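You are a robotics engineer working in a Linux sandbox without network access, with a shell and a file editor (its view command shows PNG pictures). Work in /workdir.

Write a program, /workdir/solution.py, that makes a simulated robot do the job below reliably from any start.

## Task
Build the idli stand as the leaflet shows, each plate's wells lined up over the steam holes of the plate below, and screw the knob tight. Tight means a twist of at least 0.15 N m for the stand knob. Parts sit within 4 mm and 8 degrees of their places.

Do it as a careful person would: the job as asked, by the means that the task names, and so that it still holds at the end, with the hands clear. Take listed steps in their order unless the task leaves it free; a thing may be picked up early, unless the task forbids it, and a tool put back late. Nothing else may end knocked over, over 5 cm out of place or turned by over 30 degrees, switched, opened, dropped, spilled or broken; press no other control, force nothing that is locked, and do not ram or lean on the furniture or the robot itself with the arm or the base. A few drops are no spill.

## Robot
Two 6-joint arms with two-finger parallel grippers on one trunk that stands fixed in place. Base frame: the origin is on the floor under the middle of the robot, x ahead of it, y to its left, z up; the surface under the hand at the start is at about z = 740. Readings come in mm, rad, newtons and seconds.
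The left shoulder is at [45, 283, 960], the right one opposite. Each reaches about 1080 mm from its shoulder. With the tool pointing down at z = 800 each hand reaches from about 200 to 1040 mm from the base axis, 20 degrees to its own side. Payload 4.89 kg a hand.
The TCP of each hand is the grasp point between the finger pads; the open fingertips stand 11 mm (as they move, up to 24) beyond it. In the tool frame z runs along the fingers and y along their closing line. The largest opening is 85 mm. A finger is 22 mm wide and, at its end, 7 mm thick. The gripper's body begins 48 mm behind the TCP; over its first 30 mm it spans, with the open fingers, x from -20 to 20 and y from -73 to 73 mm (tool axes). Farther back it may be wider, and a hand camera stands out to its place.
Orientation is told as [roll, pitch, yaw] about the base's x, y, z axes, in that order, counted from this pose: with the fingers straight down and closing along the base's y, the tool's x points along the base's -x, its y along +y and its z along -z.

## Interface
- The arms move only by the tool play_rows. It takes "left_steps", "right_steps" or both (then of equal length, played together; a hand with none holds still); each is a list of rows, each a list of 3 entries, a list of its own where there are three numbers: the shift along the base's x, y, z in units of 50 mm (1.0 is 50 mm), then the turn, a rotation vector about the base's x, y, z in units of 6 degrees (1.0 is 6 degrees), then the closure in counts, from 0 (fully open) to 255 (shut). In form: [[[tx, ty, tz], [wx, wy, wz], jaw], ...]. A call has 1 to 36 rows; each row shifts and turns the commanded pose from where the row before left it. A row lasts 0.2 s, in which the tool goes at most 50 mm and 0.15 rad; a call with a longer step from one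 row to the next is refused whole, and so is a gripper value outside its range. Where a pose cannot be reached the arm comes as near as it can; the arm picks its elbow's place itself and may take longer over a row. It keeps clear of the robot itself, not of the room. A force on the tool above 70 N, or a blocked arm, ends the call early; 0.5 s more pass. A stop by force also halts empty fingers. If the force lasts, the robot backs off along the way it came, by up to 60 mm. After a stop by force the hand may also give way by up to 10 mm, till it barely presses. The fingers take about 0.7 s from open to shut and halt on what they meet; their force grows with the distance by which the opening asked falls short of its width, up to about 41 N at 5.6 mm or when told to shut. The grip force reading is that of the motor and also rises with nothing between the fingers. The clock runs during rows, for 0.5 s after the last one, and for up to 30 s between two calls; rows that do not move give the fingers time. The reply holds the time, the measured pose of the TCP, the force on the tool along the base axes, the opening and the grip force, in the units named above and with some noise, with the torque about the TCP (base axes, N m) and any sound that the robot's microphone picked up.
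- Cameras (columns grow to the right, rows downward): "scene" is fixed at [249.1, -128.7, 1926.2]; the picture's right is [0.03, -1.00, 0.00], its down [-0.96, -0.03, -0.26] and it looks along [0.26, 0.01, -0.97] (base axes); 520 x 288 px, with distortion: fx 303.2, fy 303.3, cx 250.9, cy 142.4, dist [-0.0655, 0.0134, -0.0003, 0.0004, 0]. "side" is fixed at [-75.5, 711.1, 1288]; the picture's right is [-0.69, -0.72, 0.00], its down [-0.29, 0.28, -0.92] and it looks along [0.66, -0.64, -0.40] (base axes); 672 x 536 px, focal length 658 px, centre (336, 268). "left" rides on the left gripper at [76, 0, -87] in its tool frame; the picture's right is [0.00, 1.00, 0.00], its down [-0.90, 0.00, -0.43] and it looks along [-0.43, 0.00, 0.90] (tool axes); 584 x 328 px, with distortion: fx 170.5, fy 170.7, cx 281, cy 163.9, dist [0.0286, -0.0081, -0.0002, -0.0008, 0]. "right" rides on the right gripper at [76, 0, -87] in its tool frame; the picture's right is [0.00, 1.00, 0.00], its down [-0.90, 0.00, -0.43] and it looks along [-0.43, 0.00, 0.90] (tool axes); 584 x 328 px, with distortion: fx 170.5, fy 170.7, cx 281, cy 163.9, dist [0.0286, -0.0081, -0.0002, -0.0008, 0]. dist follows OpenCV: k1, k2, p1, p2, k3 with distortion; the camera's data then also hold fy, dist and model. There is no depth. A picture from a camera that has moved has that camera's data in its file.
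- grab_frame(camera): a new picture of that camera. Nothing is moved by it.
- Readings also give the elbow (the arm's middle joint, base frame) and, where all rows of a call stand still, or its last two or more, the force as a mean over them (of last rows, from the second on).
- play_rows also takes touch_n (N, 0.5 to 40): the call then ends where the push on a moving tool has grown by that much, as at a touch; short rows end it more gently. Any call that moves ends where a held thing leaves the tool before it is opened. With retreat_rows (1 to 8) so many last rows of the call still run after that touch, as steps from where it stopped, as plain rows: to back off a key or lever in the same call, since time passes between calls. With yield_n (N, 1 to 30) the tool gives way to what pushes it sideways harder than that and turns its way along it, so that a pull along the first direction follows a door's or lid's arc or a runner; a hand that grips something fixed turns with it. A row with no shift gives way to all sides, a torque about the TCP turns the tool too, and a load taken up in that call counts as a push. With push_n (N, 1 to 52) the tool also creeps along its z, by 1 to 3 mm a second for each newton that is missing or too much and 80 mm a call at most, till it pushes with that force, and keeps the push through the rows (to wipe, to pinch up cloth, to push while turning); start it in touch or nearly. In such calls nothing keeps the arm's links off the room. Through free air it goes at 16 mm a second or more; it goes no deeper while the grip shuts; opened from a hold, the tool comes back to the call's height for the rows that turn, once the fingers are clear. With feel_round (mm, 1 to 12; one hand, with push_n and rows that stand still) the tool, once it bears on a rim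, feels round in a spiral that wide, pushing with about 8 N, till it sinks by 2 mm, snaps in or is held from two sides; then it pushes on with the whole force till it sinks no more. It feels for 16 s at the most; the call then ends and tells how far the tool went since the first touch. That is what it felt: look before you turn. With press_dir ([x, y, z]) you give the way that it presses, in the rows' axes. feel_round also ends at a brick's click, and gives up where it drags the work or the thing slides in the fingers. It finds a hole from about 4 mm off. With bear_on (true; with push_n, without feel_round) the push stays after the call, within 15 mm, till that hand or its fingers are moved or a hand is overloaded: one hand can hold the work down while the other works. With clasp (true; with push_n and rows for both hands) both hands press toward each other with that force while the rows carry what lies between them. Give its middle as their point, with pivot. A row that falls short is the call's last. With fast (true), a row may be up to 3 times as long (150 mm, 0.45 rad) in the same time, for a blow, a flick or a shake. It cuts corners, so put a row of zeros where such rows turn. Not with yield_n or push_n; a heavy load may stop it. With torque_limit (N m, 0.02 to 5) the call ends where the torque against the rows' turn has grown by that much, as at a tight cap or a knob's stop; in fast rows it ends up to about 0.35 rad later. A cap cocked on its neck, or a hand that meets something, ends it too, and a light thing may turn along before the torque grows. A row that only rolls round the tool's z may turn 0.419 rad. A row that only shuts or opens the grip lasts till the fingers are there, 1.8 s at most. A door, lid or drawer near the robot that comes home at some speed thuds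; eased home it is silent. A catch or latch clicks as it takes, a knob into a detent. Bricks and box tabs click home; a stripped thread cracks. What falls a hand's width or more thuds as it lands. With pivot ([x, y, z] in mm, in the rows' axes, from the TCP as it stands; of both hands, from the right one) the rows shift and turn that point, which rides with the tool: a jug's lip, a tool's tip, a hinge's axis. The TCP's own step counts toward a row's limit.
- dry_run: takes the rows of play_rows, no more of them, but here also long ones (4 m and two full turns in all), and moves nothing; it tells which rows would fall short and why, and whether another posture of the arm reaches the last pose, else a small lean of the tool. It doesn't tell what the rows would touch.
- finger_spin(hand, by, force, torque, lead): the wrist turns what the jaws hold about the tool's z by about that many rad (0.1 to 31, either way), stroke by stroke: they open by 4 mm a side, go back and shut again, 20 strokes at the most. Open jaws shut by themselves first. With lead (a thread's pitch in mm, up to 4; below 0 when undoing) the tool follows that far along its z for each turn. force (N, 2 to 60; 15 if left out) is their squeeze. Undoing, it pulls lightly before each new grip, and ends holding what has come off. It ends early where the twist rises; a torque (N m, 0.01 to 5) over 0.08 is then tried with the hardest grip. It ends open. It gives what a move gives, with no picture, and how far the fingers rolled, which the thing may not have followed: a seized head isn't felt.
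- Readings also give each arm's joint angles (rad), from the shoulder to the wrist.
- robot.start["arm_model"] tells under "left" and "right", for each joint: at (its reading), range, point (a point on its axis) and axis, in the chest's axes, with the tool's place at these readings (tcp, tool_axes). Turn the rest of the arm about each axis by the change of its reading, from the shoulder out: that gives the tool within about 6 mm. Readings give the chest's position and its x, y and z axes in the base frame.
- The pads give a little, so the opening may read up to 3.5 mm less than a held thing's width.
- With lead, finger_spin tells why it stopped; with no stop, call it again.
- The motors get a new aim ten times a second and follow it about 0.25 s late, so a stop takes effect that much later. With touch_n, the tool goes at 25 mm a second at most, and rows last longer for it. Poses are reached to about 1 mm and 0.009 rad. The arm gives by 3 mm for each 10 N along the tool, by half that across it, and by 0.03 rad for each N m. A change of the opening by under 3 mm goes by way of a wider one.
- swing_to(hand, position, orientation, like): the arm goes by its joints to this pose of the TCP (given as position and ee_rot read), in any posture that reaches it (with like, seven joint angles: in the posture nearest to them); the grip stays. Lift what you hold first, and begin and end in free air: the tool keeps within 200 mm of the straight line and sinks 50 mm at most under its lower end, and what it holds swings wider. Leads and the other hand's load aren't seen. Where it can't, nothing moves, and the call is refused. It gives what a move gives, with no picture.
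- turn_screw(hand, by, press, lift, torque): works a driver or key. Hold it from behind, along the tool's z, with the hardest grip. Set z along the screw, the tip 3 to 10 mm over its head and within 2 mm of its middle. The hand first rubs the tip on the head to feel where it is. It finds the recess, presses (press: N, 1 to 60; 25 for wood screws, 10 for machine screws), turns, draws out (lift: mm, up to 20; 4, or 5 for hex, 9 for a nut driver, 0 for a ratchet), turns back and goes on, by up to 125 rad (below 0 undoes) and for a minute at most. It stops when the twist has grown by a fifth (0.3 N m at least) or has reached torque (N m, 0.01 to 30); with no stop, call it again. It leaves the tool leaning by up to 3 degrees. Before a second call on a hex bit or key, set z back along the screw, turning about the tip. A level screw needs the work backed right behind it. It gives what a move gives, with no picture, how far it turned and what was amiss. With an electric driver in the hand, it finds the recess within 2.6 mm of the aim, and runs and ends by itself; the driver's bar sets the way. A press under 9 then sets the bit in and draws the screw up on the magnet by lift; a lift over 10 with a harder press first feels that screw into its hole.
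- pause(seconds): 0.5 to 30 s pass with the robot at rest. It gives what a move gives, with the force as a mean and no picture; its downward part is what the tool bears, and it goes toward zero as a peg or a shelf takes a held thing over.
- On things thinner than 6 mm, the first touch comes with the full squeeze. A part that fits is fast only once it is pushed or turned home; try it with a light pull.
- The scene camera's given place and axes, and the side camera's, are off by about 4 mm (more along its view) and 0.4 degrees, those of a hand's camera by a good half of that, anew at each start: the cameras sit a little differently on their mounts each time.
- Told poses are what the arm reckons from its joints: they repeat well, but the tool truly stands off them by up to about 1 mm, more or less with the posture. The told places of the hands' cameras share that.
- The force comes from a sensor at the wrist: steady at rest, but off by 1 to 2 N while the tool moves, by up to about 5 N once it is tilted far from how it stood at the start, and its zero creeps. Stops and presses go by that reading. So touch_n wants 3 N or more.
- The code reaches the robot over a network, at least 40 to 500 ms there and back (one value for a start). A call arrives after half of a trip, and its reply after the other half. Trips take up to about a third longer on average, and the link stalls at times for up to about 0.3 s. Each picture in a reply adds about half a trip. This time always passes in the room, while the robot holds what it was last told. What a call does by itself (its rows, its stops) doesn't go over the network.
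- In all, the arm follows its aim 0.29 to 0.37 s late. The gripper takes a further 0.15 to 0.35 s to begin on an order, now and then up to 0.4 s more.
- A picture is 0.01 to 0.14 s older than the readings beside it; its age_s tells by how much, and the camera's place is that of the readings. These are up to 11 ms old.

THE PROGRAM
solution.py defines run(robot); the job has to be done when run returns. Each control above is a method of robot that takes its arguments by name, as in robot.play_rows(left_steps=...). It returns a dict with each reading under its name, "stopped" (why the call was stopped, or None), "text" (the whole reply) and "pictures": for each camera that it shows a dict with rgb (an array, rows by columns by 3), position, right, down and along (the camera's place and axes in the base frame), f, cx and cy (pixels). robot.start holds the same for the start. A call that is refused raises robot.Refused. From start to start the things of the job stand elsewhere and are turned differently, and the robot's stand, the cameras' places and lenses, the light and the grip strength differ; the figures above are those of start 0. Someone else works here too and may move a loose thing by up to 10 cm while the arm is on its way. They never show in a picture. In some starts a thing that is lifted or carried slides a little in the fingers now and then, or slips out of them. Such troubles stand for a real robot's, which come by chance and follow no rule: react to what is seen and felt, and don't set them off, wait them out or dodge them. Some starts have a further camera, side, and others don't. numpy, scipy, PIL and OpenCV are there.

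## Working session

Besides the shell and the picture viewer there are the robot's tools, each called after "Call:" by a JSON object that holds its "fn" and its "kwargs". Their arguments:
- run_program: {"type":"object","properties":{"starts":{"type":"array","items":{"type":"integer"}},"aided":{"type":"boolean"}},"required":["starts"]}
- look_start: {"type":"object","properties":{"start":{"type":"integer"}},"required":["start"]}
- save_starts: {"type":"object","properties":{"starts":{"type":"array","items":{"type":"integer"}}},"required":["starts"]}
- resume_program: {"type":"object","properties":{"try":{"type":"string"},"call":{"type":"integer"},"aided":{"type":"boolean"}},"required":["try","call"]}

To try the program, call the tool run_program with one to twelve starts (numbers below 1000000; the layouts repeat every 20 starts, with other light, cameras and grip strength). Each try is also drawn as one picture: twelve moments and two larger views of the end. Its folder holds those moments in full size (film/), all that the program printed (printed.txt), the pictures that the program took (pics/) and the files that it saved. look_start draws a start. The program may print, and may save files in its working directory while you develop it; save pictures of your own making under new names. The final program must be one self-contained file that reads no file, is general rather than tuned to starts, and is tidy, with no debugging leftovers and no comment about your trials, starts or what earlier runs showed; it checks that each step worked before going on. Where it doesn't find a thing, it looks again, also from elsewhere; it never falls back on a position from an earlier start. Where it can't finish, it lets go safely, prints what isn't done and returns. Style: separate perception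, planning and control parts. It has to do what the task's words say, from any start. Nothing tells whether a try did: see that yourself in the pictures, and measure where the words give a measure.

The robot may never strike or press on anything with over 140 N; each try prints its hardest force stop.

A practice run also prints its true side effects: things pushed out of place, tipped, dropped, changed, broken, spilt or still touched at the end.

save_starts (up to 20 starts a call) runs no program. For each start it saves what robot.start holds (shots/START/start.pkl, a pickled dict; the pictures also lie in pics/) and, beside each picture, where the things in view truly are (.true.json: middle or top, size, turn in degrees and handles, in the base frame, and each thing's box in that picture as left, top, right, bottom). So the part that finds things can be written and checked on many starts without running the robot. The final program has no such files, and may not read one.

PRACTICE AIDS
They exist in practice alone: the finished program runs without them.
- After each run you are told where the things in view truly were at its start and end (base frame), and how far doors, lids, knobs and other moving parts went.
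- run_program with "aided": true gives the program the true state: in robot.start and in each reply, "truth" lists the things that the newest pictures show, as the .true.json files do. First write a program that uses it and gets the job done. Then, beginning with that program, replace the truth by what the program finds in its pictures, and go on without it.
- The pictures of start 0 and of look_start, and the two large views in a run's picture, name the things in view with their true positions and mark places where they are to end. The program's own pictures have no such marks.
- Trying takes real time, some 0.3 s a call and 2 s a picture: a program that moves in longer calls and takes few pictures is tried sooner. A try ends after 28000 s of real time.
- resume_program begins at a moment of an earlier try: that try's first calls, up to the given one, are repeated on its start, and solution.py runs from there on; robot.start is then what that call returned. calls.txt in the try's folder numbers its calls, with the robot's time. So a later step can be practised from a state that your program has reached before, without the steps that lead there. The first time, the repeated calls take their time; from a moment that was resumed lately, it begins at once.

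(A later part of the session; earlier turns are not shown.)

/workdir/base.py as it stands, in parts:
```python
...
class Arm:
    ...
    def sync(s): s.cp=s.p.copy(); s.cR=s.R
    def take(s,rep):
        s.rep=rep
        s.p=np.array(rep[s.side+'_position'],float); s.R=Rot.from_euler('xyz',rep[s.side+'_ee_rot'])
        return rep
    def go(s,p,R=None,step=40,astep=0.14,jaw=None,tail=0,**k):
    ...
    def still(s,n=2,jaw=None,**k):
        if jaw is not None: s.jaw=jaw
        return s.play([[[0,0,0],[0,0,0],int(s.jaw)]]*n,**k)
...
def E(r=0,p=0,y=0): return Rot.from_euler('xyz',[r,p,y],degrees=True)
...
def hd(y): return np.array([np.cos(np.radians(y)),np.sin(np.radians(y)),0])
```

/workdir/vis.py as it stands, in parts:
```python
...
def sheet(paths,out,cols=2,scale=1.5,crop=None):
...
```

View /workdir/pics/a.png

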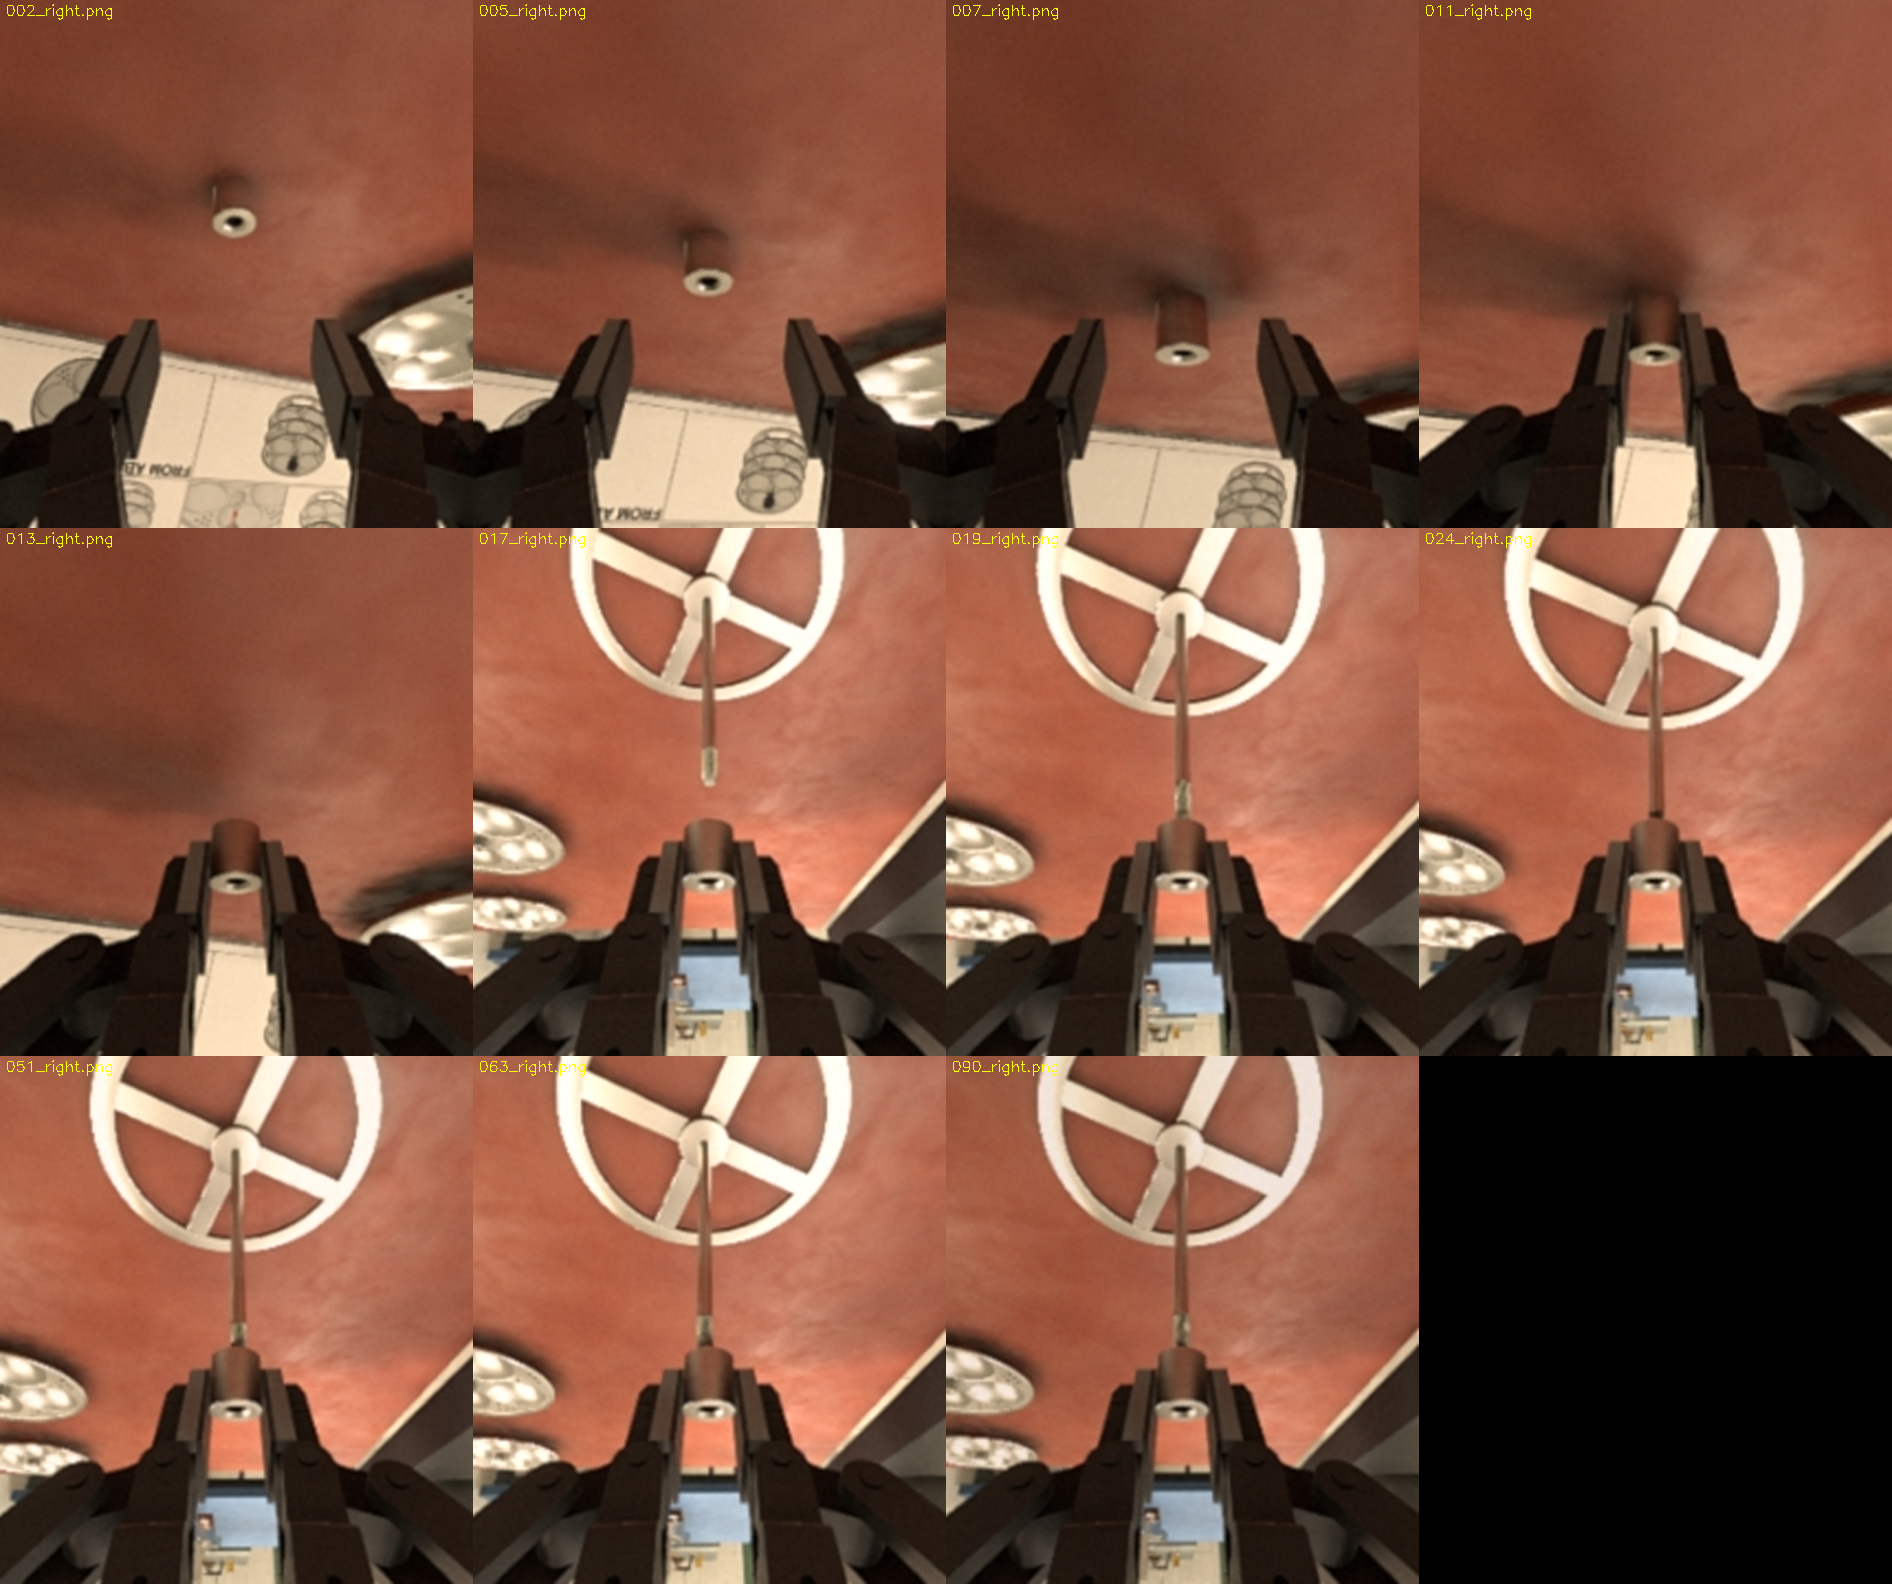

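```bash
cd /workdir; sed -n 10,20p runs/006_start0/calls.txt
cat base.py > solution.py; cat >> solution.py <<'E'
def run(robot):
    np.set_printoptions(suppress=True,precision=1)
    a=Arm(robot,'right'); a.jaw=255
    yaw=90; R=E(0,-30,yaw); u=9
    rod=np.array([421.6,-176.3,0.])-u*hd(yaw)
    def foot():
        r=robot.grab_frame(camera='right')
        return [(t['centre'],t['yaw'],t['tilt']) for t in r['truth'] if 'foot' in t['name'] or ('spacer' in t['name'] and t['centre'][2]>770)]
    def rep(tag):
        r=a.rep
        extra={k:v for k,v in r.items() if not k.startswith(('left_','right_','chest','right joints','left joints')) and k not in('text','truth','pictures','clock','stopped')}
        print(tag,'t',r['clock'],a.p-rod,r['right_force'],str(extra)[:330])
    for dx,dy in [(2,0),(0,-2.5),(-3,0),(0,3.5)]:
        q=rod+[dx,dy,0]
        a.go(q+918*Z,R,step=10,tail=2)
        a.go(q+904*Z,R,step=1.5,touch_n=3); rep(f'touch {dx} {dy}')
        a.still(3,push_n=8,feel_round=4,press_dir=[0,0,-1]); rep('  feel')
        print('  ',foot())
        a.still(2); a.sync(); rep('  after')
        a.go(np.r_[a.cp[:2],918],R,step=10,tail=2); rep('  up'); a.sync()
E
```

```text
10 13.7 s play_rows
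11 14.0 s grab_frame
12 16.1 s play_rows
13 20.1 s play_rows
14 20.4 s grab_frame
15 22.2 s play_rows
16 22.6 s grab_frame
17 24.3 s play_rows
18 27.3 s play_rows
19 28.8 s play_rows
20 29.2 s grab_frame
```

Call:
{"fn": "resume_program", "kwargs": {"try": "runs/006_start0", "call": 15, "aided": true}}

```text
start 0: the program ran to its end; ended at 101 s after 24 calls; force stops 0; side effects: idli spacer is still touched; picture: runs/007_start0/film.png
truly, at the start (base frame, mm): idli stand foot middle [421.0, -176.0, 811.0], turned -25.0 degrees; spacer middle [466.0, -582.0, 750.0], turned 72.0 degrees; four-well plate middle [688.0, 98.0, 754.0], turned -128.0 degrees; spacer middle [627.0, -498.0, 750.0], turned 119.0 degrees; four-well plate middle [653.0, -282.0, 754.0], turned -76.0 degrees; spacer middle [452.0, -372.0, 750.0], turned -176.0 degrees; four-well plate middle [769.0, 370.0, 754.0], turned 170.0 degrees; stand knob middle [819.0, -76.0, 753.0], turned -137.0 degrees; leaflet middle [905.0, -409.0, 873.0], turned -89.0 degrees
truly, at the end (base frame, mm): idli stand foot middle [419.0, -176.0, 811.0], turned -25.0 degrees; spacer middle [466.0, -582.0, 750.0], turned 72.0 degrees; four-well plate middle [688.0, 98.0, 754.0], turned -128.0 degrees; spacer middle [419.0, -176.0, 896.0], turned 179.0 degrees; four-well plate middle [653.0, -282.0, 754.0], turned -76.0 degrees; spacer middle [452.0, -372.0, 750.0], turned -176.0 degrees; four-well plate middle [769.0, 370.0, 754.0], turned 170.0 degrees; stand knob middle [819.0, -76.0, 753.0], turned -137.0 degrees
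touch 2 0 t 25.9 [  1.2   0.1 912.1] [0.3, 0.1, 0.6] {'stopped in row 6 (right hand)': "the force on the tool changed by as much as was asked; the commanded pose now lies on the row's line, as far along as the tool got"}
  feel t 34.7 [  1.9  -0.3 832.1] [1.0, 0.9, 0.0] {'the right tool went since the first touch': [0.5, -0.4, -79.5]}
   [([423.0, -176.0, 811.0], -25.0, 0), ([423.0, -177.0, 810.0], 179.0, 0)]
  after t 36.5 [  1.9  -0.3 832.1] [0.9, 0.7, 0.3] {}
  up t 39.7 [  2.3  -0.3 918. ] [1.0, 0.7, -0.4] {}
touch 0 -2.5 t 43.3 [  0.8  -1.7 912.9] [1.3, 0.9, 0.0] {'stopped in row 6 (right hand)': "the force on the tool changed by as much as was asked; the commanded pose now lies on the row's line, as far along as the tool got"}
  feel t 52.6 [ -0.4  -1.1 833. ] [0.7, 0.3, -0.1] {'the right tool went since the first touch': [-1.1, 0.2, -78.9]}
   [([421.0, -178.0, 811.0], -25.0, 0), ([420.0, -178.0, 811.0], 179.0, 0)]
  after t 54.4 [ -0.4  -1.1 833. ] [0.6, 0.8, 0.2] {}
  up t 57.6 [ -0.5  -1.3 917.2] [0.8, 0.6, -0.1] {}
touch -3 0 t 61.4 [ -2.2  -0.4 912.6] [0.8, -0.2, 0.4] {'stopped in row 7 (right hand)': "the force on the tool changed by as much as was asked; the commanded pose now lies on the row's line, as far along as the tool got"}
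  feel t 74.3 [ -2.6   0.2 833.1] [-0.1, 1.0, 0.0] {}
   [([419.0, -177.0, 811.0], -25.0, 0), ([419.0, -176.0, 811.0], 179.0, 0)]
  after t 76.1 [ -2.6   0.2 833.1] [0.1, 1.2, -0.1] {}
  up t 79.2 [ -2.8  -0.1 917.1] [0.7, 0.6, 0.1] {}
touch 0 3.5 t 82.7 [ -0.1   3.7 913.7] [0.6, 0.3, 0.3] {'stopped in row 5 (right hand)': "the force on the tool changed by as much as was asked; the commanded pose now lies on the row's line, as far along as the tool got"}
  feel t 95.4 [ -1.4   0.5 833.7] [0.8, 0.7, 0.0] {'the right tool went since the first touch': [-1.4, -3.1, -79.8]}
   [([419.0, -176.0, 811.0], -25.0, 0), ([419.0, -176.0, 812.0], 180.0, 1)]
  after t 97.2 [ -1.4   0.5 833.7] [0.6, 0.8, -0.4] {}
  up t 100.4 [ -1.9   0.5 917.6] [0.7, 0.9, -0.5] {}
```

```bash
cd /workdir; d=$(ls -d runs/* | tail -1); echo $d; head -12 $d/printed.txt | cut -c1-450
```

```text
runs/007_start0
touch 2 0 t 25.9 [  1.2   0.1 912.1] [0.3, 0.1, 0.6] {'stopped in row 6 (right hand)': "the force on the tool changed by as much as was asked; the commanded pose now lies on the row's line, as far along as the tool got"}
  feel t 34.7 [  1.9  -0.3 832.1] [1.0, 0.9, 0.0] {'the right tool went since the first touch': [0.5, -0.4, -79.5]}
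   [([423.0, -176.0, 811.0], -25.0, 0), ([423.0, -177.0, 810.0], 179.0, 0)]
  after t 36.5 [  1.9  -0.3 832.1] [0.9, 0.7, 0.3] {}
  up t 39.7 [  2.3  -0.3 918. ] [1.0, 0.7, -0.4] {}
touch 0 -2.5 t 43.3 [  0.8  -1.7 912.9] [1.3, 0.9, 0.0] {'stopped in row 6 (right hand)': "the force on the tool changed by as much as was asked; the commanded pose now lies on the row's line, as far along as the tool got"}
  feel t 52.6 [ -0.4  -1.1 833. ] [0.7, 0.3, -0.1] {'the right tool went since the first touch': [-1.1, 0.2, -78.9]}
   [([421.0, -178.0, 811.0], -25.0, 0), ([420.0, -178.0, 811.0], 179.0, 0)]
  after t 54.4 [ -0.4  -1.1 833. ] [0.6, 0.8, 0.2] {}
  up t 57.6 [ -0.5  -1.3 917.2] [0.8, 0.6, -0.1] {}
touch -3 0 t 61.4 [ -2.2  -0.4 912.6] [0.8, -0.2, 0.4] {'stopped in row 7 (right hand)': "the force on the tool changed by as much as was asked; the commanded pose now lies on the row's line, as far along as the tool got"}
  feel t 74.3 [ -2.6   0.2 833.1] [-0.1, 1.0, 0.0] {}
```

```bash
cd /workdir; cat base.py > solution.py; cat >> solution.py <<'E'
def run(robot):
    np.set_printoptions(suppress=True,precision=1)
    A={s:Arm(robot,s) for s in ('left','right')}
    def rep(a,tag):
        r=a.rep
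        extra={k:v for k,v in r.items() if not k.startswith(('left_','right_','chest','right joints','left joints')) and k not in('text','truth','pictures','clock','stopped')}
        print(tag,'t',r['clock'],a.p,r[a.side+'_force'],r[a.side+'_opening'],str(extra)[:110])
    def stack(a):
        r=robot.grab_frame(camera=a.side)
        th=[t for t in r['truth'] if np.hypot(t['centre'][0]-421,t['centre'][1]+176)<30]
        print('     ',[(t['name'][-6:],t['centre'],t['yaw'],t['tilt'],t['foot_top_z']) for t in th])
        f=[t for t in th if 'foot' in t['name']] or th
        return np.array(f[0]['centre'][:2]+[0.])
    rod=np.array([421,-176,0.])
    def do(a,xy,y0,y1,u,zg,hover):
        nonlocal rod
        p=np.array(xy+[0.])-u*hd(y0); R=E(0,-30,y0)
        a.go(p+950*Z,R,jaw=130); a.go(p+(zg+40)*Z,tail=2); robot.grab_frame(camera=a.side)
        a.go(p+zg*Z,step=15,tail=1,touch_n=4); rep(a,'at')
        a.still(1,jaw=255); a.still(2); robot.grab_frame(camera=a.side); rep(a,'gripped')
        a.go(p+950*Z,step=30,tail=3); print('  weight',a.rep[a.side+'_mean force'])
        q=rod-u*hd(y1)
        a.go(q+950*Z,E(0,-30,y1),step=30,tail=1); robot.grab_frame(camera=a.side)
        a.go(q+hover*Z,step=10,tail=1); robot.grab_frame(camera=a.side)
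        a.go(q+(hover-22)*Z,step=1.5,touch_n=3); rep(a,'touch')
        if a.rep['stopped']:
            a.still(3,push_n=8,feel_round=4,press_dir=[0,0,-1]); rep(a,'feel'); a.sync()
        a.go(np.r_[a.cp[:2],760],step=5,touch_n=4); rep(a,'seat')
        a.still(1,jaw=150); a.still(2)
        a.go(np.r_[a.cp[:2]-40*hd(y1)[:2],a.cp[2]+30],step=15)
        a.go(np.r_[a.cp[:2],930],step=30,tail=2); rod=stack(a)
    r,l=A['right'],A['left']
    do(r,[627,-498],30,90,9,772,920)
    do(r,[653,-282],20,20+(-25+76),5.5,785.5,935)
    do(r,[466,-582],-60,60,9,772,920)
    do(r,[688,98],35,35+(20+128-90),5.5,785.5,935)
    do(r,[452,-372],-100,60,9,772,920)
    r.go([550,-450,1000],E())
    do(l,[769,370],0,0+(-25-170+180)-90+45*0,5.5,785.5,935)
    l.go([500,250,1000],E())
    r.go([700,-100,950],E(),jaw=80); r.go([819,-76,830],tail=2); robot.grab_frame(camera='right')
    r.go([819,-76,774],step=15,tail=2,touch_n=4); r.still(1,jaw=255); r.still(2); rep(r,'knob'); robot.grab_frame(camera='right')
    r.go([819,-76,950],step=30); r.go(rod+950*Z,step=30,tail=1); robot.grab_frame(camera='right')
    r.go(rod+924*Z,step=10,tail=1); stack(r)
E
```

```text
(no output)
```

Call:
{"fn": "run_program", "kwargs": {"starts": [0], "aided": true}}

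```text
start 0: the program crashed; ended at 187 s after 86 calls; force stops 0; side effects: none; picture: runs/008_start0/film.png
truly, at the start (base frame, mm): idli stand foot middle [421.0, -176.0, 811.0], turned -25.0 degrees; spacer middle [466.0, -582.0, 750.0], turned 72.0 degrees; four-well plate middle [688.0, 98.0, 754.0], turned -128.0 degrees; spacer middle [627.0, -498.0, 750.0], turned 119.0 degrees; four-well plate middle [653.0, -282.0, 754.0], turned -76.0 degrees; spacer middle [452.0, -372.0, 750.0], turned -176.0 degrees; four-well plate middle [769.0, 370.0, 754.0], turned 170.0 degrees; stand knob middle [819.0, -76.0, 753.0], turned -137.0 degrees; leaflet middle [905.0, -409.0, 873.0], turned -89.0 degrees
truly, at the end (base frame, mm): idli stand foot middle [423.0, -172.0, 811.0], turned -25.0 degrees; spacer middle [394.0, -577.0, 750.0], turned 72.0 degrees; four-well plate middle [422.0, -172.0, 794.0], turned -70.0 degrees; spacer middle [423.0, -171.0, 758.0], turned 179.0 degrees; four-well plate middle [422.0, -172.0, 774.0], turned -26.0 degrees; spacer middle [452.0, -372.0, 750.0], turned -176.0 degrees; four-well plate middle [769.0, 370.0, 754.0], turned 170.0 degrees; stand knob middle [819.0, -76.0, 753.0], turned -137.0 degrees
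0, 768.0]), (' plate', [420.0, -176.0, 774.0], -26.0, 0, [760.0, 788.0])]
at t 84.8 [ 460.3 -575.   772.5] [-0.9, -0.8, 0.9] 42.4 {}
gripped t 87.9 [ 460.3 -575.   772.5] [-0.6, -0.6, 1.1] 0.0 {}
  weight [-0.8, -0.13, 0.82]
touch t 101.5 [ 415.4 -185.2  904.5] [1.0, 0.8, 0.3] 0.0 {'stopped in row 13 (right hand)': "the force on the tool changed by as much as was asked; the commanded pose 
feel t 119.0 [ 413.  -184.1  902.7] [-1.0, -2.6, 8.5] 0.0 {'the right tool went since the first touch': [-2.3, 0.9, -1.7]}
seat t 120.3 [ 413.2 -183.7  903. ] [1.1, -1.5, 1.4] 0.0 {'stopped in row 2 (right hand)': "the force on the tool changed by as much as was asked; the commanded pose n
      [('d foot', [423.0, -173.0, 811.0], -25.0, 0, [740.0, 882.0]), ('spacer', [423.0, -173.0, 758.0], 179.0, 0, [748.0, 768.0]), (' plate', [422.0, -173.0, 774.0], -25.0, 0, [760.0, 788.0])]
at t 137.5 [683.4  96.2 785. ] [0.5, 0.2, 0.5] 42.0 {}
gripped t 140.4 [683.4  96.1 785.1] [1.2, -0.5, 0.8] 19.9 {}
  weight [0.55, 0.11, -1.45]
touch t 153.5 [ 423.3 -177.   917.1] [0.6, 0.9, -1.4] 19.9 {'stopped in row 14 (right hand)': "the force on the tool changed by as much as was asked; the commanded pose 
feel t 166.5 [ 423.3 -177.   837. ] [0.7, 0.2, -1.2] 19.9 {}
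seat t 168.2 [ 423.6 -177.   824.8] [0.7, 0.3, 1.2] 19.9 {'stopped in row 5 (right hand)': "the force on the tool changed by as much as was asked; the commanded pose n
      [('d foot', [423.0, -172.0, 811.0], -25.0, 0, [740.0, 882.0]), (' plate', [423.0, -172.0, 794.0], -70.0, 0, [780.0, 808.0]), ('spacer', [423.0, -172.0, 758.0], 179.0, 0, [748.0, 768.0]), (' plate', [422.0, -172.0, 774.0], -25.0, 0, [760.0, 788.0])]
at t 182.4 [ 439.7 -287.4  808.1] [-0.1, -2.1, 8.5] 41.6 {'stopped in row 1 (right hand)': "the force on the tool changed by as much as was asked; the commanded pose n
gripped t 185.5 [ 438.5 -286.7  806.3] [-0.3, 0.5, 1.0] 0.0 {}
Traceback (most recent call last):
  File "solution.py", line 79, in run
    do(r,[452,-372],-100,60,9,772,920)
    ~~^^^^^^^^^^^^^^^^^^^^^^^^^^^^^^^^
  File "solution.py", line 63, in do
    a.go(p+950*Z,step=30,tail=3); print('  weight',a.rep[a.side+'_mean force'])
                                                   ~~~~~^^^^^^^^^^^^^^^^^^^^^^
KeyError: 'right_mean force'
```

```bash
cd /workdir; d=$(ls -d runs/* | tail -1); echo $d; head -26 $d/printed.txt | cut -c1-350; tail -3 $d/calls.txt
```

```text
runs/008_start0
at t 7.7 [ 619.4 -501.9  771.9] [0.2, 0.7, 0.6] 42.0 {}
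gripped t 11.0 [ 619.4 -501.9  771.7] [0.2, 0.3, 0.6] 18.1 {}
  weight [0.14, 0.52, -0.12]
touch t 24.6 [ 422.6 -184.8  897.6] [0.6, 0.4, 0.1] 18.1 {}
seat t 30.6 [ 422.  -184.7  779.6] [1.2, 0.8, 0.7] 18.1 {'stopped in row 26 (right hand)': "the force on the tool changed by as much as was asked; the commanded pose 
      [('d foot', [421.0, -176.0, 811.0], -25.0, 0, [740.0, 882.0]), ('spacer', [421.0, -176.0, 758.0], 179.0, 0, [748.0, 768.0])]
at t 46.5 [ 647.9 -284.5  786. ] [0.3, -0.3, 0.4] 41.6 {}
gripped t 49.6 [ 647.8 -284.5  786. ] [-0.1, 0.1, 0.5] 19.9 {}
  weight [0.24, 0.23, -1.57]
touch t 62.3 [ 419.5 -182.1  912.7] [0.7, 1.0, -1.4] 19.9 {}
seat t 67.9 [ 420.  -181.2  805.6] [0.3, 0.4, 1.5] 19.5 {'stopped in row 24 (right hand)': "the force on the tool changed by as much as was asked; the commanded pose 
      [('d foot', [421.0, -176.0, 811.0], -25.0, 0, [740.0, 882.0]), ('spacer', [421.0, -176.0, 758.0], 179.0, 0, [748.0, 768.0]), (' plate', [420.0, -176.0, 774.0], -26.0, 0, [760.0, 788.0])]
at t 84.8 [ 460.3 -575.   772.5] [-0.9, -0.8, 0.9] 42.4 {}
gripped t 87.9 [ 460.3 -575.   772.5] [-0.6, -0.6, 1.1] 0.0 {}
  weight [-0.8, -0.13, 0.82]
touch t 101.5 [ 415.4 -185.2  904.5] [1.0, 0.8, 0.3] 0.0 {'stopped in row 13 (right hand)': "the force on the tool changed by as much as was asked; the commanded pose 
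feel t 119.0 [ 413.  -184.1  902.7] [-1.0, -2.6, 8.5] 0.0 {'the right tool went since the first touch': [-2.3, 0.9, -1.7]}
seat t 120.3 [ 413.2 -183.7  903. ] [1.1, -1.5, 1.4] 0.0 {'stopped in row 2 (right hand)': "the force on the tool changed by as much as was asked; the commanded pose n
      [('d foot', [423.0, -173.0, 811.0], -25.0, 0, [740.0, 882.0]), ('spacer', [423.0, -173.0, 758.0], 179.0, 0, [748.0, 768.0]), (' plate', [422.0, -173.0, 774.0], -25.0, 0, [760.0, 788.0])]
at t 137.5 [683.4  96.2 785. ] [0.5, 0.2, 0.5] 42.0 {}
gripped t 140.4 [683.4  96.1 785.1] [1.2, -0.5, 0.8] 19.9 {}
  weight [0.55, 0.11, -1.45]
touch t 153.5 [ 423.3 -177.   917.1] [0.6, 0.9, -1.4] 19.9 {'stopped in row 14 (right hand)': "the force on the tool changed by as much as was asked; the commanded pose 
feel t 166.5 [ 423.3 -177.   837. ] [0.7, 0.2, -1.2] 19.9 {}
seat t 168.2 [ 423.6 -177.   824.8] [0.7, 0.3, 1.2] 19.9 {'stopped in row 5 (right hand)': "the force on the tool changed by as much as was asked; the commanded pose n
      [('d foot', [423.0, -172.0, 811.0], -25.0, 0, [740.0, 882.0]), (' plate', [423.0, -172.0, 794.0], -70.0, 0, [780.0, 808.0]), ('spacer', [423.0, -172.0, 758.0], 179.0, 0, [748.0, 768.0]), (' plate', [422.0, -172.0, 774.0], -25.0, 0, [760.0, 788.0])]
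84 185.5 s play_rows
85 185.8 s grab_frame
86 187.3 s play_rows
```

```bash
cd /workdir; sed -n 30,42p runs/008_start0/calls.txt
python3 - <<'E'
s=open('/workdir/solution.py').read()
i=s.index("    r,l=A['right'],A['left']")
s=s[:i]+'''    r,l=A['right'],A['left']
    rod=stack(r)
    def near(a,xy,name):
        a.go(xy+[900],E(),jaw=130,tail=1)
        t=min([t for t in robot.grab_frame(camera=a.side)['truth'] if name in t['name']],key=lambda t:np.hypot(t['centre'][0]-xy[0],t['centre'][1]-xy[1]))
        print('near',t['centre']); return t['centre'][:2]
    r.go([520,-420,950],E())
    do(r,near(r,[627-160,-582],'spacer'),-100,60,9,772,920)
    do(r,near(r,[688,98],'plate'),35,35+(20+128-90),5.5,785.5,935)
    r.go([520,-420,950],E())
    do(r,near(r,[452,-400],'spacer'),90,60,9,772,920)
    r.go([550,-450,1000],E())
    do(l,near(l,[769,370],'plate'),-30,-30+(-25-170+180),5.5,785.5,935)
    l.go([500,250,1000],E())
    k=near(r,[780,-76],'knob')
    r.go(k+[830],jaw=80,tail=2); robot.grab_frame(camera='right')
    r.go(k+[776],step=15,tail=2,touch_n=4); r.still(1,jaw=255); r.still(2); rep(r,'knob'); robot.grab_frame(camera='right')
    r.go(k+[950],step=30); r.go(rod+950*Z,step=30,tail=1); robot.grab_frame(camera='right')
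    r.go(rod+926*Z,step=10,tail=1); stack(r)
'''
s=s.replace("print('  weight',a.rep[a.side+'_mean force'])","rep(a,'lifted')")
open('/workdir/solution.py','w').write(s)
E
```

```text
30 57.8 s play_rows
31 58.2 s grab_frame
32 62.3 s play_rows
33 67.9 s play_rows
34 69.5 s play_rows
35 70.8 s play_rows
36 72.5 s play_rows
37 74.7 s play_rows
38 75.0 s grab_frame
39 79.5 s play_rows
40 81.7 s play_rows
41 82.0 s grab_frame
42 84.8 s play_rows
```

Call:
{"fn": "resume_program", "kwargs": {"try": "runs/008_start0", "call": 38, "aided": true}}

```text
start 0: the program ran to its end; ended at 307 s after 105 calls; force stops 0; side effects: idli knob is still touched; picture: runs/009_start0/film.png
truly, at the start (base frame, mm): idli stand foot middle [421.0, -176.0, 811.0], turned -25.0 degrees; spacer middle [466.0, -582.0, 750.0], turned 72.0 degrees; four-well plate middle [688.0, 98.0, 754.0], turned -128.0 degrees; spacer middle [627.0, -498.0, 750.0], turned 119.0 degrees; four-well plate middle [653.0, -282.0, 754.0], turned -76.0 degrees; spacer middle [452.0, -372.0, 750.0], turned -176.0 degrees; four-well plate middle [769.0, 370.0, 754.0], turned 170.0 degrees; stand knob middle [819.0, -76.0, 753.0], turned -137.0 degrees; leaflet middle [905.0, -409.0, 873.0], turned -89.0 degrees
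truly, at the end (base frame, mm): idli stand foot middle [423.0, -168.0, 811.0], turned -24.0 degrees; spacer middle [394.0, -577.0, 750.0], turned 72.0 degrees; four-well plate middle [423.0, -168.0, 794.0], turned -68.0 degrees; spacer middle [424.0, -168.0, 758.0], turned -179.0 degrees; four-well plate middle [423.0, -168.0, 774.0], turned -24.0 degrees; spacer middle [423.0, -168.0, 818.0], turned 157.0 degrees; four-well plate middle [423.0, -167.0, 834.0], turned 155.0 degrees; stand knob middle [423.0, -167.0, 903.0], turned -137.0 degrees
4.0], -70.0, 0, [780.0, 808.0]), ('spacer', [424.0, -168.0, 758.0], 180.0, 0, [748.0, 768.0]), (' plate', [423.0, -168.0, 774.0], -25.0, 0, [760.0, 788.0])]
near [452.0, -372.0, 750.0]
at t 193.0 [ 450.7 -381.   772. ] [0.5, 0.9, 0.0] 41.2 {}
gripped t 196.1 [ 450.7 -381.   772.1] [0.4, 0.6, 0.5] 18.1 {}
lifted t 199.3 [ 450.4 -381.2  950. ] [1.0, 0.1, -0.7] 18.1 {}
touch t 207.1 [ 419.  -175.9  911.8] [1.8, 0.9, -0.1] 18.1 {'stopped in row 8 (right hand)': "the force on the tool changed by as much as was asked; the commanded pose n
feel t 230.2 [ 419.7 -175.9  839.5] [-1.5, 0.0, 12.4] 18.1 {'the right tool went since the first touch': [0.7, -0.1, -0.7]}
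seat t 231.2 [ 419.6 -175.9  839.5] [0.6, 0.2, 1.3] 18.1 {'stopped in row 1 (right hand)': "the force on the tool changed by as much as was asked; the commanded pose n
      [('d foot', [423.0, -168.0, 811.0], -24.0, 0, [740.0, 882.0]), (' plate', [423.0, -168.0, 794.0], -68.0, 0, [780.0, 808.0]), ('spacer', [424.0, -168.0, 758.0], -179.0, 0, [748.0, 768.0]), (' plate', [423.0, -168.0, 774.0], -24.0, 0, [760.0, 788.0]), ('spacer', [423.0, -168.0, 818.0], 157.0, 0, [808.0, 828.0])]
near [769.0, 370.0, 754.0]
at t 251.9 [765.1 373.2 785.8] [-0.8, -0.8, -0.3] 42.0 {}
gripped t 255.0 [765.  373.2 785.8] [-0.7, -1.4, 0.0] 19.9 {}
lifted t 258.2 [764.9 372.9 950. ] [-0.4, -0.7, -2.6] 19.9 {}
touch t 270.2 [ 419.1 -164.1  912.5] [-0.9, -0.5, -2.3] 19.9 {}
seat t 273.4 [ 419.5 -164.3  865.7] [-0.1, -0.5, -0.1] 19.9 {'stopped in row 12 (left hand)': "the force on the tool changed by as much as was asked; the commanded pose n
      [('d foot', [423.0, -168.0, 811.0], -24.0, 0, [740.0, 882.0]), (' plate', [423.0, -168.0, 794.0], -68.0, 0, [780.0, 808.0]), ('spacer', [424.0, -168.0, 758.0], -179.0, 0, [748.0, 768.0]), (' plate', [423.0, -168.0, 774.0], -24.0, 0, [760.0, 788.0]), ('spacer', [423.0, -168.0, 818.0], 157.0, 0, [808.0, 828.0]), (' plate', [423.0, -167.0, 834.0], 155.0, 0, [820.0, 848.0])]
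near [819.0, -76.0, 753.0]
knob t 297.1 [819.1 -74.7 777.1] [0.3, 0.1, 1.5] 30.9 {}
      [('d foot', [423.0, -168.0, 811.0], -24.0, 0, [740.0, 882.0]), (' plate', [423.0, -168.0, 794.0], -68.0, 0, [780.0, 808.0]), ('spacer', [424.0, -168.0, 758.0], -179.0, 0, [748.0, 768.0]), (' plate', [423.0, -168.0, 774.0], -24.0, 0, [760.0, 788.0]), ('spacer', [423.0, -168.0, 818.0], 157.0, 0, [808.0, 828.0]), (' plate', [423.0, -167.0, 834.0], 155.0, 0, [820.0, 848.0]), ('d knob', [423.0, -167.0, 903.0], -137.0, 0, [889.0, 917.0])]
```

```bash
cd /workdir; d=$(ls -d runs/* | tail -1); echo $d; head -24 $d/printed.txt | cut -c1-150; tail -3 $d/calls.txt
```

```text
runs/009_start0
      [('d foot', [421.0, -176.0, 811.0], -25.0, 0, [740.0, 882.0]), ('spacer', [421.0, -176.0, 758.0], 179.0, 0, [748.0, 768.0]), (' plate', [420.0, 
near [466.0, -582.0, 750.0]
at t 90.2 [ 466.8 -573.8  771.6] [-1.1, -0.5, 1.4] 42.0 {}
gripped t 93.3 [ 466.8 -573.8  771.6] [-1.1, -1.0, 1.5] 0.0 {}
lifted t 96.5 [ 467.  -573.5  949.5] [-0.6, -0.3, 1.2] 0.0 {}
touch t 107.6 [ 415.5 -184.   905.2] [0.8, 1.2, 0.6] 0.0 {'stopped in row 12 (right hand)': "the force on the tool changed by as much as was asked; th
feel t 125.2 [ 414.4 -185.   900. ] [0.4, -4.1, 7.5] 0.0 {'the right tool went since the first touch': [-1.1, -0.8, -4.8]}
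seat t 126.4 [ 414.  -184.2  899.6] [0.6, 0.3, 0.4] 0.0 {'stopped in row 2 (right hand)': "the force on the tool changed by as much as was asked; the 
      [('d foot', [425.0, -169.0, 811.0], -25.0, 0, [740.0, 882.0]), ('spacer', [425.0, -169.0, 758.0], 180.0, 0, [748.0, 768.0]), (' plate', [424.0, 
near [688.0, 98.0, 754.0]
at t 144.6 [683.   96.1 786.2] [1.0, 0.4, 1.1] 42.0 {}
gripped t 147.8 [682.9  96.1 786.3] [0.5, -0.7, 0.2] 19.9 {}
lifted t 151.0 [683.   96.2 950.3] [1.1, -0.1, -1.7] 19.9 {}
touch t 160.9 [ 424.8 -173.3  918.7] [0.9, 0.1, 0.1] 19.9 {'stopped in row 14 (right hand)': "the force on the tool changed by as much as was asked; t
feel t 169.6 [ 424.8 -173.3  838.3] [1.2, 1.2, -1.3] 19.9 {'the right tool went since the first touch': [0.0, 0.9, -79.4]}
seat t 171.4 [ 425.6 -173.7  826.1] [0.9, 1.0, 2.0] 19.9 {'stopped in row 5 (right hand)': "the force on the tool changed by as much as was asked; the
      [('d foot', [424.0, -168.0, 811.0], -25.0, 0, [740.0, 882.0]), (' plate', [423.0, -168.0, 794.0], -70.0, 0, [780.0, 808.0]), ('spacer', [424.0, 
near [452.0, -372.0, 750.0]
at t 193.0 [ 450.7 -381.   772. ] [0.5, 0.9, 0.0] 41.2 {}
gripped t 196.1 [ 450.7 -381.   772.1] [0.4, 0.6, 0.5] 18.1 {}
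lifted t 199.3 [ 450.4 -381.2  950. ] [1.0, 0.1, -0.7] 18.1 {}
touch t 207.1 [ 419.  -175.9  911.8] [1.8, 0.9, -0.1] 18.1 {'stopped in row 8 (right hand)': "the force on the tool changed by as much as was asked; t
feel t 230.2 [ 419.7 -175.9  839.5] [-1.5, 0.0, 12.4] 18.1 {'the right tool went since the first touch': [0.7, -0.1, -0.7]}
seat t 231.2 [ 419.6 -175.9  839.5] [0.6, 0.2, 1.3] 18.1 {'stopped in row 1 (right hand)': "the force on the tool changed by as much as was asked; the
141 304.0 s grab_frame
142 305.9 s play_rows
143 306.2 s grab_frame
```

```bash
cd /workdir; cat base.py > solution.py; cat >> solution.py <<'E'
def run(robot):
    np.set_printoptions(suppress=True,precision=1)
    a=Arm(robot,'right'); a.jaw=255
    def rep(tag):
        r=a.rep
        extra={k:v for k,v in r.items() if not k.startswith(('left_','right_','chest','left joints')) and k not in('text','truth','pictures','clock','stopped')}
        print(tag,'t',r['clock'],a.p,r['right_ee_rot'],r['right_force'],r['right_moment'],r['right_opening'],r['right_grip_force'],str(extra)[:600])
    def st():
        r=robot.grab_frame(camera='right')
        print('     ',[(t['name'][-5:],t['centre'],t['yaw'],t['tilt']) for t in r['truth'] if np.hypot(t['centre'][0]-421,t['centre'][1]+176)<30 and 'spacer' not in t['name']])
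    a.go(a.cp-22*Z,step=1.5,touch_n=3); rep('touch'); st()
    a.still(3,push_n=8,feel_round=3); rep('feel'); st()
    a.take(robot.finger_spin(hand='right',by=6.3,lead=1.0,force=15,torque=0.25)); rep('spin'); st()
    a.take(robot.finger_spin(hand='right',by=31,lead=1.0,force=15,torque=0.25)); rep('spin'); st()
    a.take(robot.finger_spin(hand='right',by=31,lead=1.0,force=15,torque=0.25)); rep('spin'); st()
E
```

```text
(no output)
```

Call:
{"fn": "resume_program", "kwargs": {"try": "runs/009_start0", "call": 143, "aided": true}}

```text
start 0: the program ran to its end; ended at 510 s after 10 calls; force stops 0; side effects: none; picture: runs/010_start0/film.png
truly, at the start (base frame, mm): idli stand foot middle [421.0, -176.0, 811.0], turned -25.0 degrees; spacer middle [466.0, -582.0, 750.0], turned 72.0 degrees; four-well plate middle [688.0, 98.0, 754.0], turned -128.0 degrees; spacer middle [627.0, -498.0, 750.0], turned 119.0 degrees; four-well plate middle [653.0, -282.0, 754.0], turned -76.0 degrees; spacer middle [452.0, -372.0, 750.0], turned -176.0 degrees; four-well plate middle [769.0, 370.0, 754.0], turned 170.0 degrees; stand knob middle [819.0, -76.0, 753.0], turned -137.0 degrees; leaflet middle [905.0, -409.0, 873.0], turned -89.0 degrees
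truly, at the end (base frame, mm): idli stand foot middle [420.0, -173.0, 811.0], turned -125.0 degrees; spacer middle [394.0, -577.0, 750.0], turned 72.0 degrees; four-well plate middle [421.0, -173.0, 794.0], turned -162.0 degrees; four-well plate middle [421.0, -173.0, 774.0], turned -118.0 degrees; spacer middle [420.0, -173.0, 818.0], turned 62.0 degrees; four-well plate middle [421.0, -173.0, 834.0], turned 61.0 degrees; stand knob middle [420.0, -173.0, 881.0], turned 122.0 degrees
touch t 309.7 [ 422.3 -167.8  910.8] [0.0, 0.007, 0.01] [0.3, 0.0, 0.7] [-0.06, 0.04, 0.01] 30.9 40.7 {"right joints allow a turn about the tool's z of": [2.618, -3.316], 'stopped in row 12 (right hand)': "the force on the tool changed by as much as was asked; the commanded pose now lies on the row's line, as far along as the tool got"}
      [(' foot', [423.0, -167.0, 811.0], -24.0, 0), ('plate', [423.0, -167.0, 794.0], -68.0, 0), ('plate', [423.0, -167.0, 774.0], -24.0, 0), ('plate', [423.0, -167.0, 834.0], 155.0, 0), (' knob', [423.0, -167.0, 887.0], -137.0, 0)]
feel t 327.7 [ 422.7 -171.   910.6] [0.005, 0.002, -0.002] [3.0, 4.0, 8.0] [-0.07, 0.01, 0.02] 30.9 40.3 {"right joints allow a turn about the tool's z of": [2.793, -3.316], 'the right tool went since the first touch': [0.3, -3.5, 0.0]}
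      [(' foot', [423.0, -171.0, 811.0], -26.0, 0), ('plate', [423.0, -171.0, 794.0], -70.0, 0), ('plate', [423.0, -171.0, 774.0], -26.0, 0), ('plate', [423.0, -170.0, 834.0], 153.0, 0), (' knob', [423.0, -171.0, 887.0], -138.0, 0)]
spin t 360.4 [ 420.7 -173.5  910.7] [0.002, 0.005, -0.005] [-0.1, -0.3, 0.2] [0.05, 0.0, -0.01] 45.6 0.1 {'fingers rolled': 6.301, 'strokes': 4}
      [(' foot', [420.0, -172.0, 811.0], -25.0, 0), ('plate', [421.0, -172.0, 794.0], -69.0, 0), ('plate', [421.0, -172.0, 774.0], -25.0, 0), ('plate', [420.0, -172.0, 834.0], 154.0, 0), (' knob', [420.0, -172.0, 886.0], -139.0, 0)]
spin t 430.7 [ 420.3 -172.9  910.1] [0.002, -0.002, -2.267] [-0.1, 0.1, 0.2] [0.0, 0.0, 0.01] 45.1 0.1 {'fingers rolled': 17.977, 'strokes': 7}
      [(' foot', [420.0, -173.0, 811.0], -25.0, 0), ('plate', [420.0, -172.0, 794.0], -69.0, 0), ('plate', [420.0, -172.0, 774.0], -25.0, 0), ('plate', [420.0, -172.0, 834.0], 154.0, 0), (' knob', [420.0, -173.0, 883.0], -89.0, 0)]
spin t 509.6 [ 420.6 -173.6  910.5] [-0.002, -0.004, -1.037] [-0.1, 0.3, 0.2] [-0.02, -0.01, 0.01] 45.6 0.1 {'fingers rolled': 14.469, 'strokes': 7}
      [(' foot', [420.0, -173.0, 811.0], -125.0, 0), ('plate', [421.0, -173.0, 794.0], -162.0, 0), ('plate', [421.0, -173.0, 774.0], -118.0, 0), ('plate', [421.0, -173.0, 834.0], 61.0, 0), (' knob', [420.0, -173.0, 881.0], 122.0, 0)]
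```

```bash
cd /workdir; d=$(ls -d runs/* | tail -1); echo $d; head -4 $d/printed.txt | cut -c1-700; python3 -c "
from vis import *
p=sorted(glob.glob('runs/009_start0/pics/*_right.png'))
print(p)
sheet(p[2:5]+p[-13:-10]+p[-4:]+sorted(glob.glob('$d/pics/*_right.png'))[-4::3],'pics/a.png',3,1.05)"
```

```text
runs/010_start0
touch t 309.7 [ 422.3 -167.8  910.8] [0.0, 0.007, 0.01] [0.3, 0.0, 0.7] [-0.06, 0.04, 0.01] 30.9 40.7 {"right joints allow a turn about the tool's z of": [2.618, -3.316], 'stopped in row 12 (right hand)': "the force on the tool changed by as much as was asked; the commanded pose now lies on the row's line, as far along as the tool got"}
      [(' foot', [423.0, -167.0, 811.0], -24.0, 0), ('plate', [423.0, -167.0, 794.0], -68.0, 0), ('plate', [423.0, -167.0, 774.0], -24.0, 0), ('plate', [423.0, -167.0, 834.0], 155.0, 0), (' knob', [423.0, -167.0, 887.0], -137.0, 0)]
feel t 327.7 [ 422.7 -171.   910.6] [0.005, 0.002, -0.002] [3.0, 4.0, 8.0] [-0.07, 0.01, 0.02] 30.9 40.3 {"right joints allow a turn about the tool's z of": [2.793, -3.316], 'the right tool went since the first touch': [0.3, -3.5, 0.0]}
      [(' foot', [423.0, -171.0, 811.0], -26.0, 0), ('plate', [423.0, -171.0, 794.0], -70.0, 0), ('plate', [423.0, -171.0, 774.0], -26.0, 0), ('plate', [423.0, -170.0, 834.0], 153.0, 0), (' knob', [423.0, -171.0, 887.0], -138.0, 0)]
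['runs/009_start0/pics/050_right.png', 'runs/009_start0/pics/051_right.png', 'runs/009_start0/pics/055_right.png', 'runs/009_start0/pics/059_right.png', 'runs/009_start0/pics/064_right.png', 'runs/009_start0/pics/068_right.png', 'runs/009_start0/pics/070_right.png', 'runs/009_start0/pics/081_right.png', 'runs/009_start0/pics/083_right.png', 'runs/009_start0/pics/087_right.png', 'runs/009_start0/pics/091_right.png', 'runs/009_start0/pics/095_right.png', 'runs/009_start0/pics/097_right.png', 'runs/009_start0/pics/107_right.png', 'runs/009_start0/pics/111_right.png', 'runs/009_start0/pics/114_right.png', 'runs/009_start0/pics/119_right.png', 'runs/009_start0/pics/122_right.png', 'runs/009_start0/pics/125_right.png', 'runs/009_start0/pics/134_right.png', 'runs/009_start0/pics/162_right.png', 'runs/009_start0/pics/165_right.png', 'runs/009_start0/pics/169_right.png', 'runs/009_start0/pics/172_right.png', 'runs/009_start0/pics/175_right.png']
```

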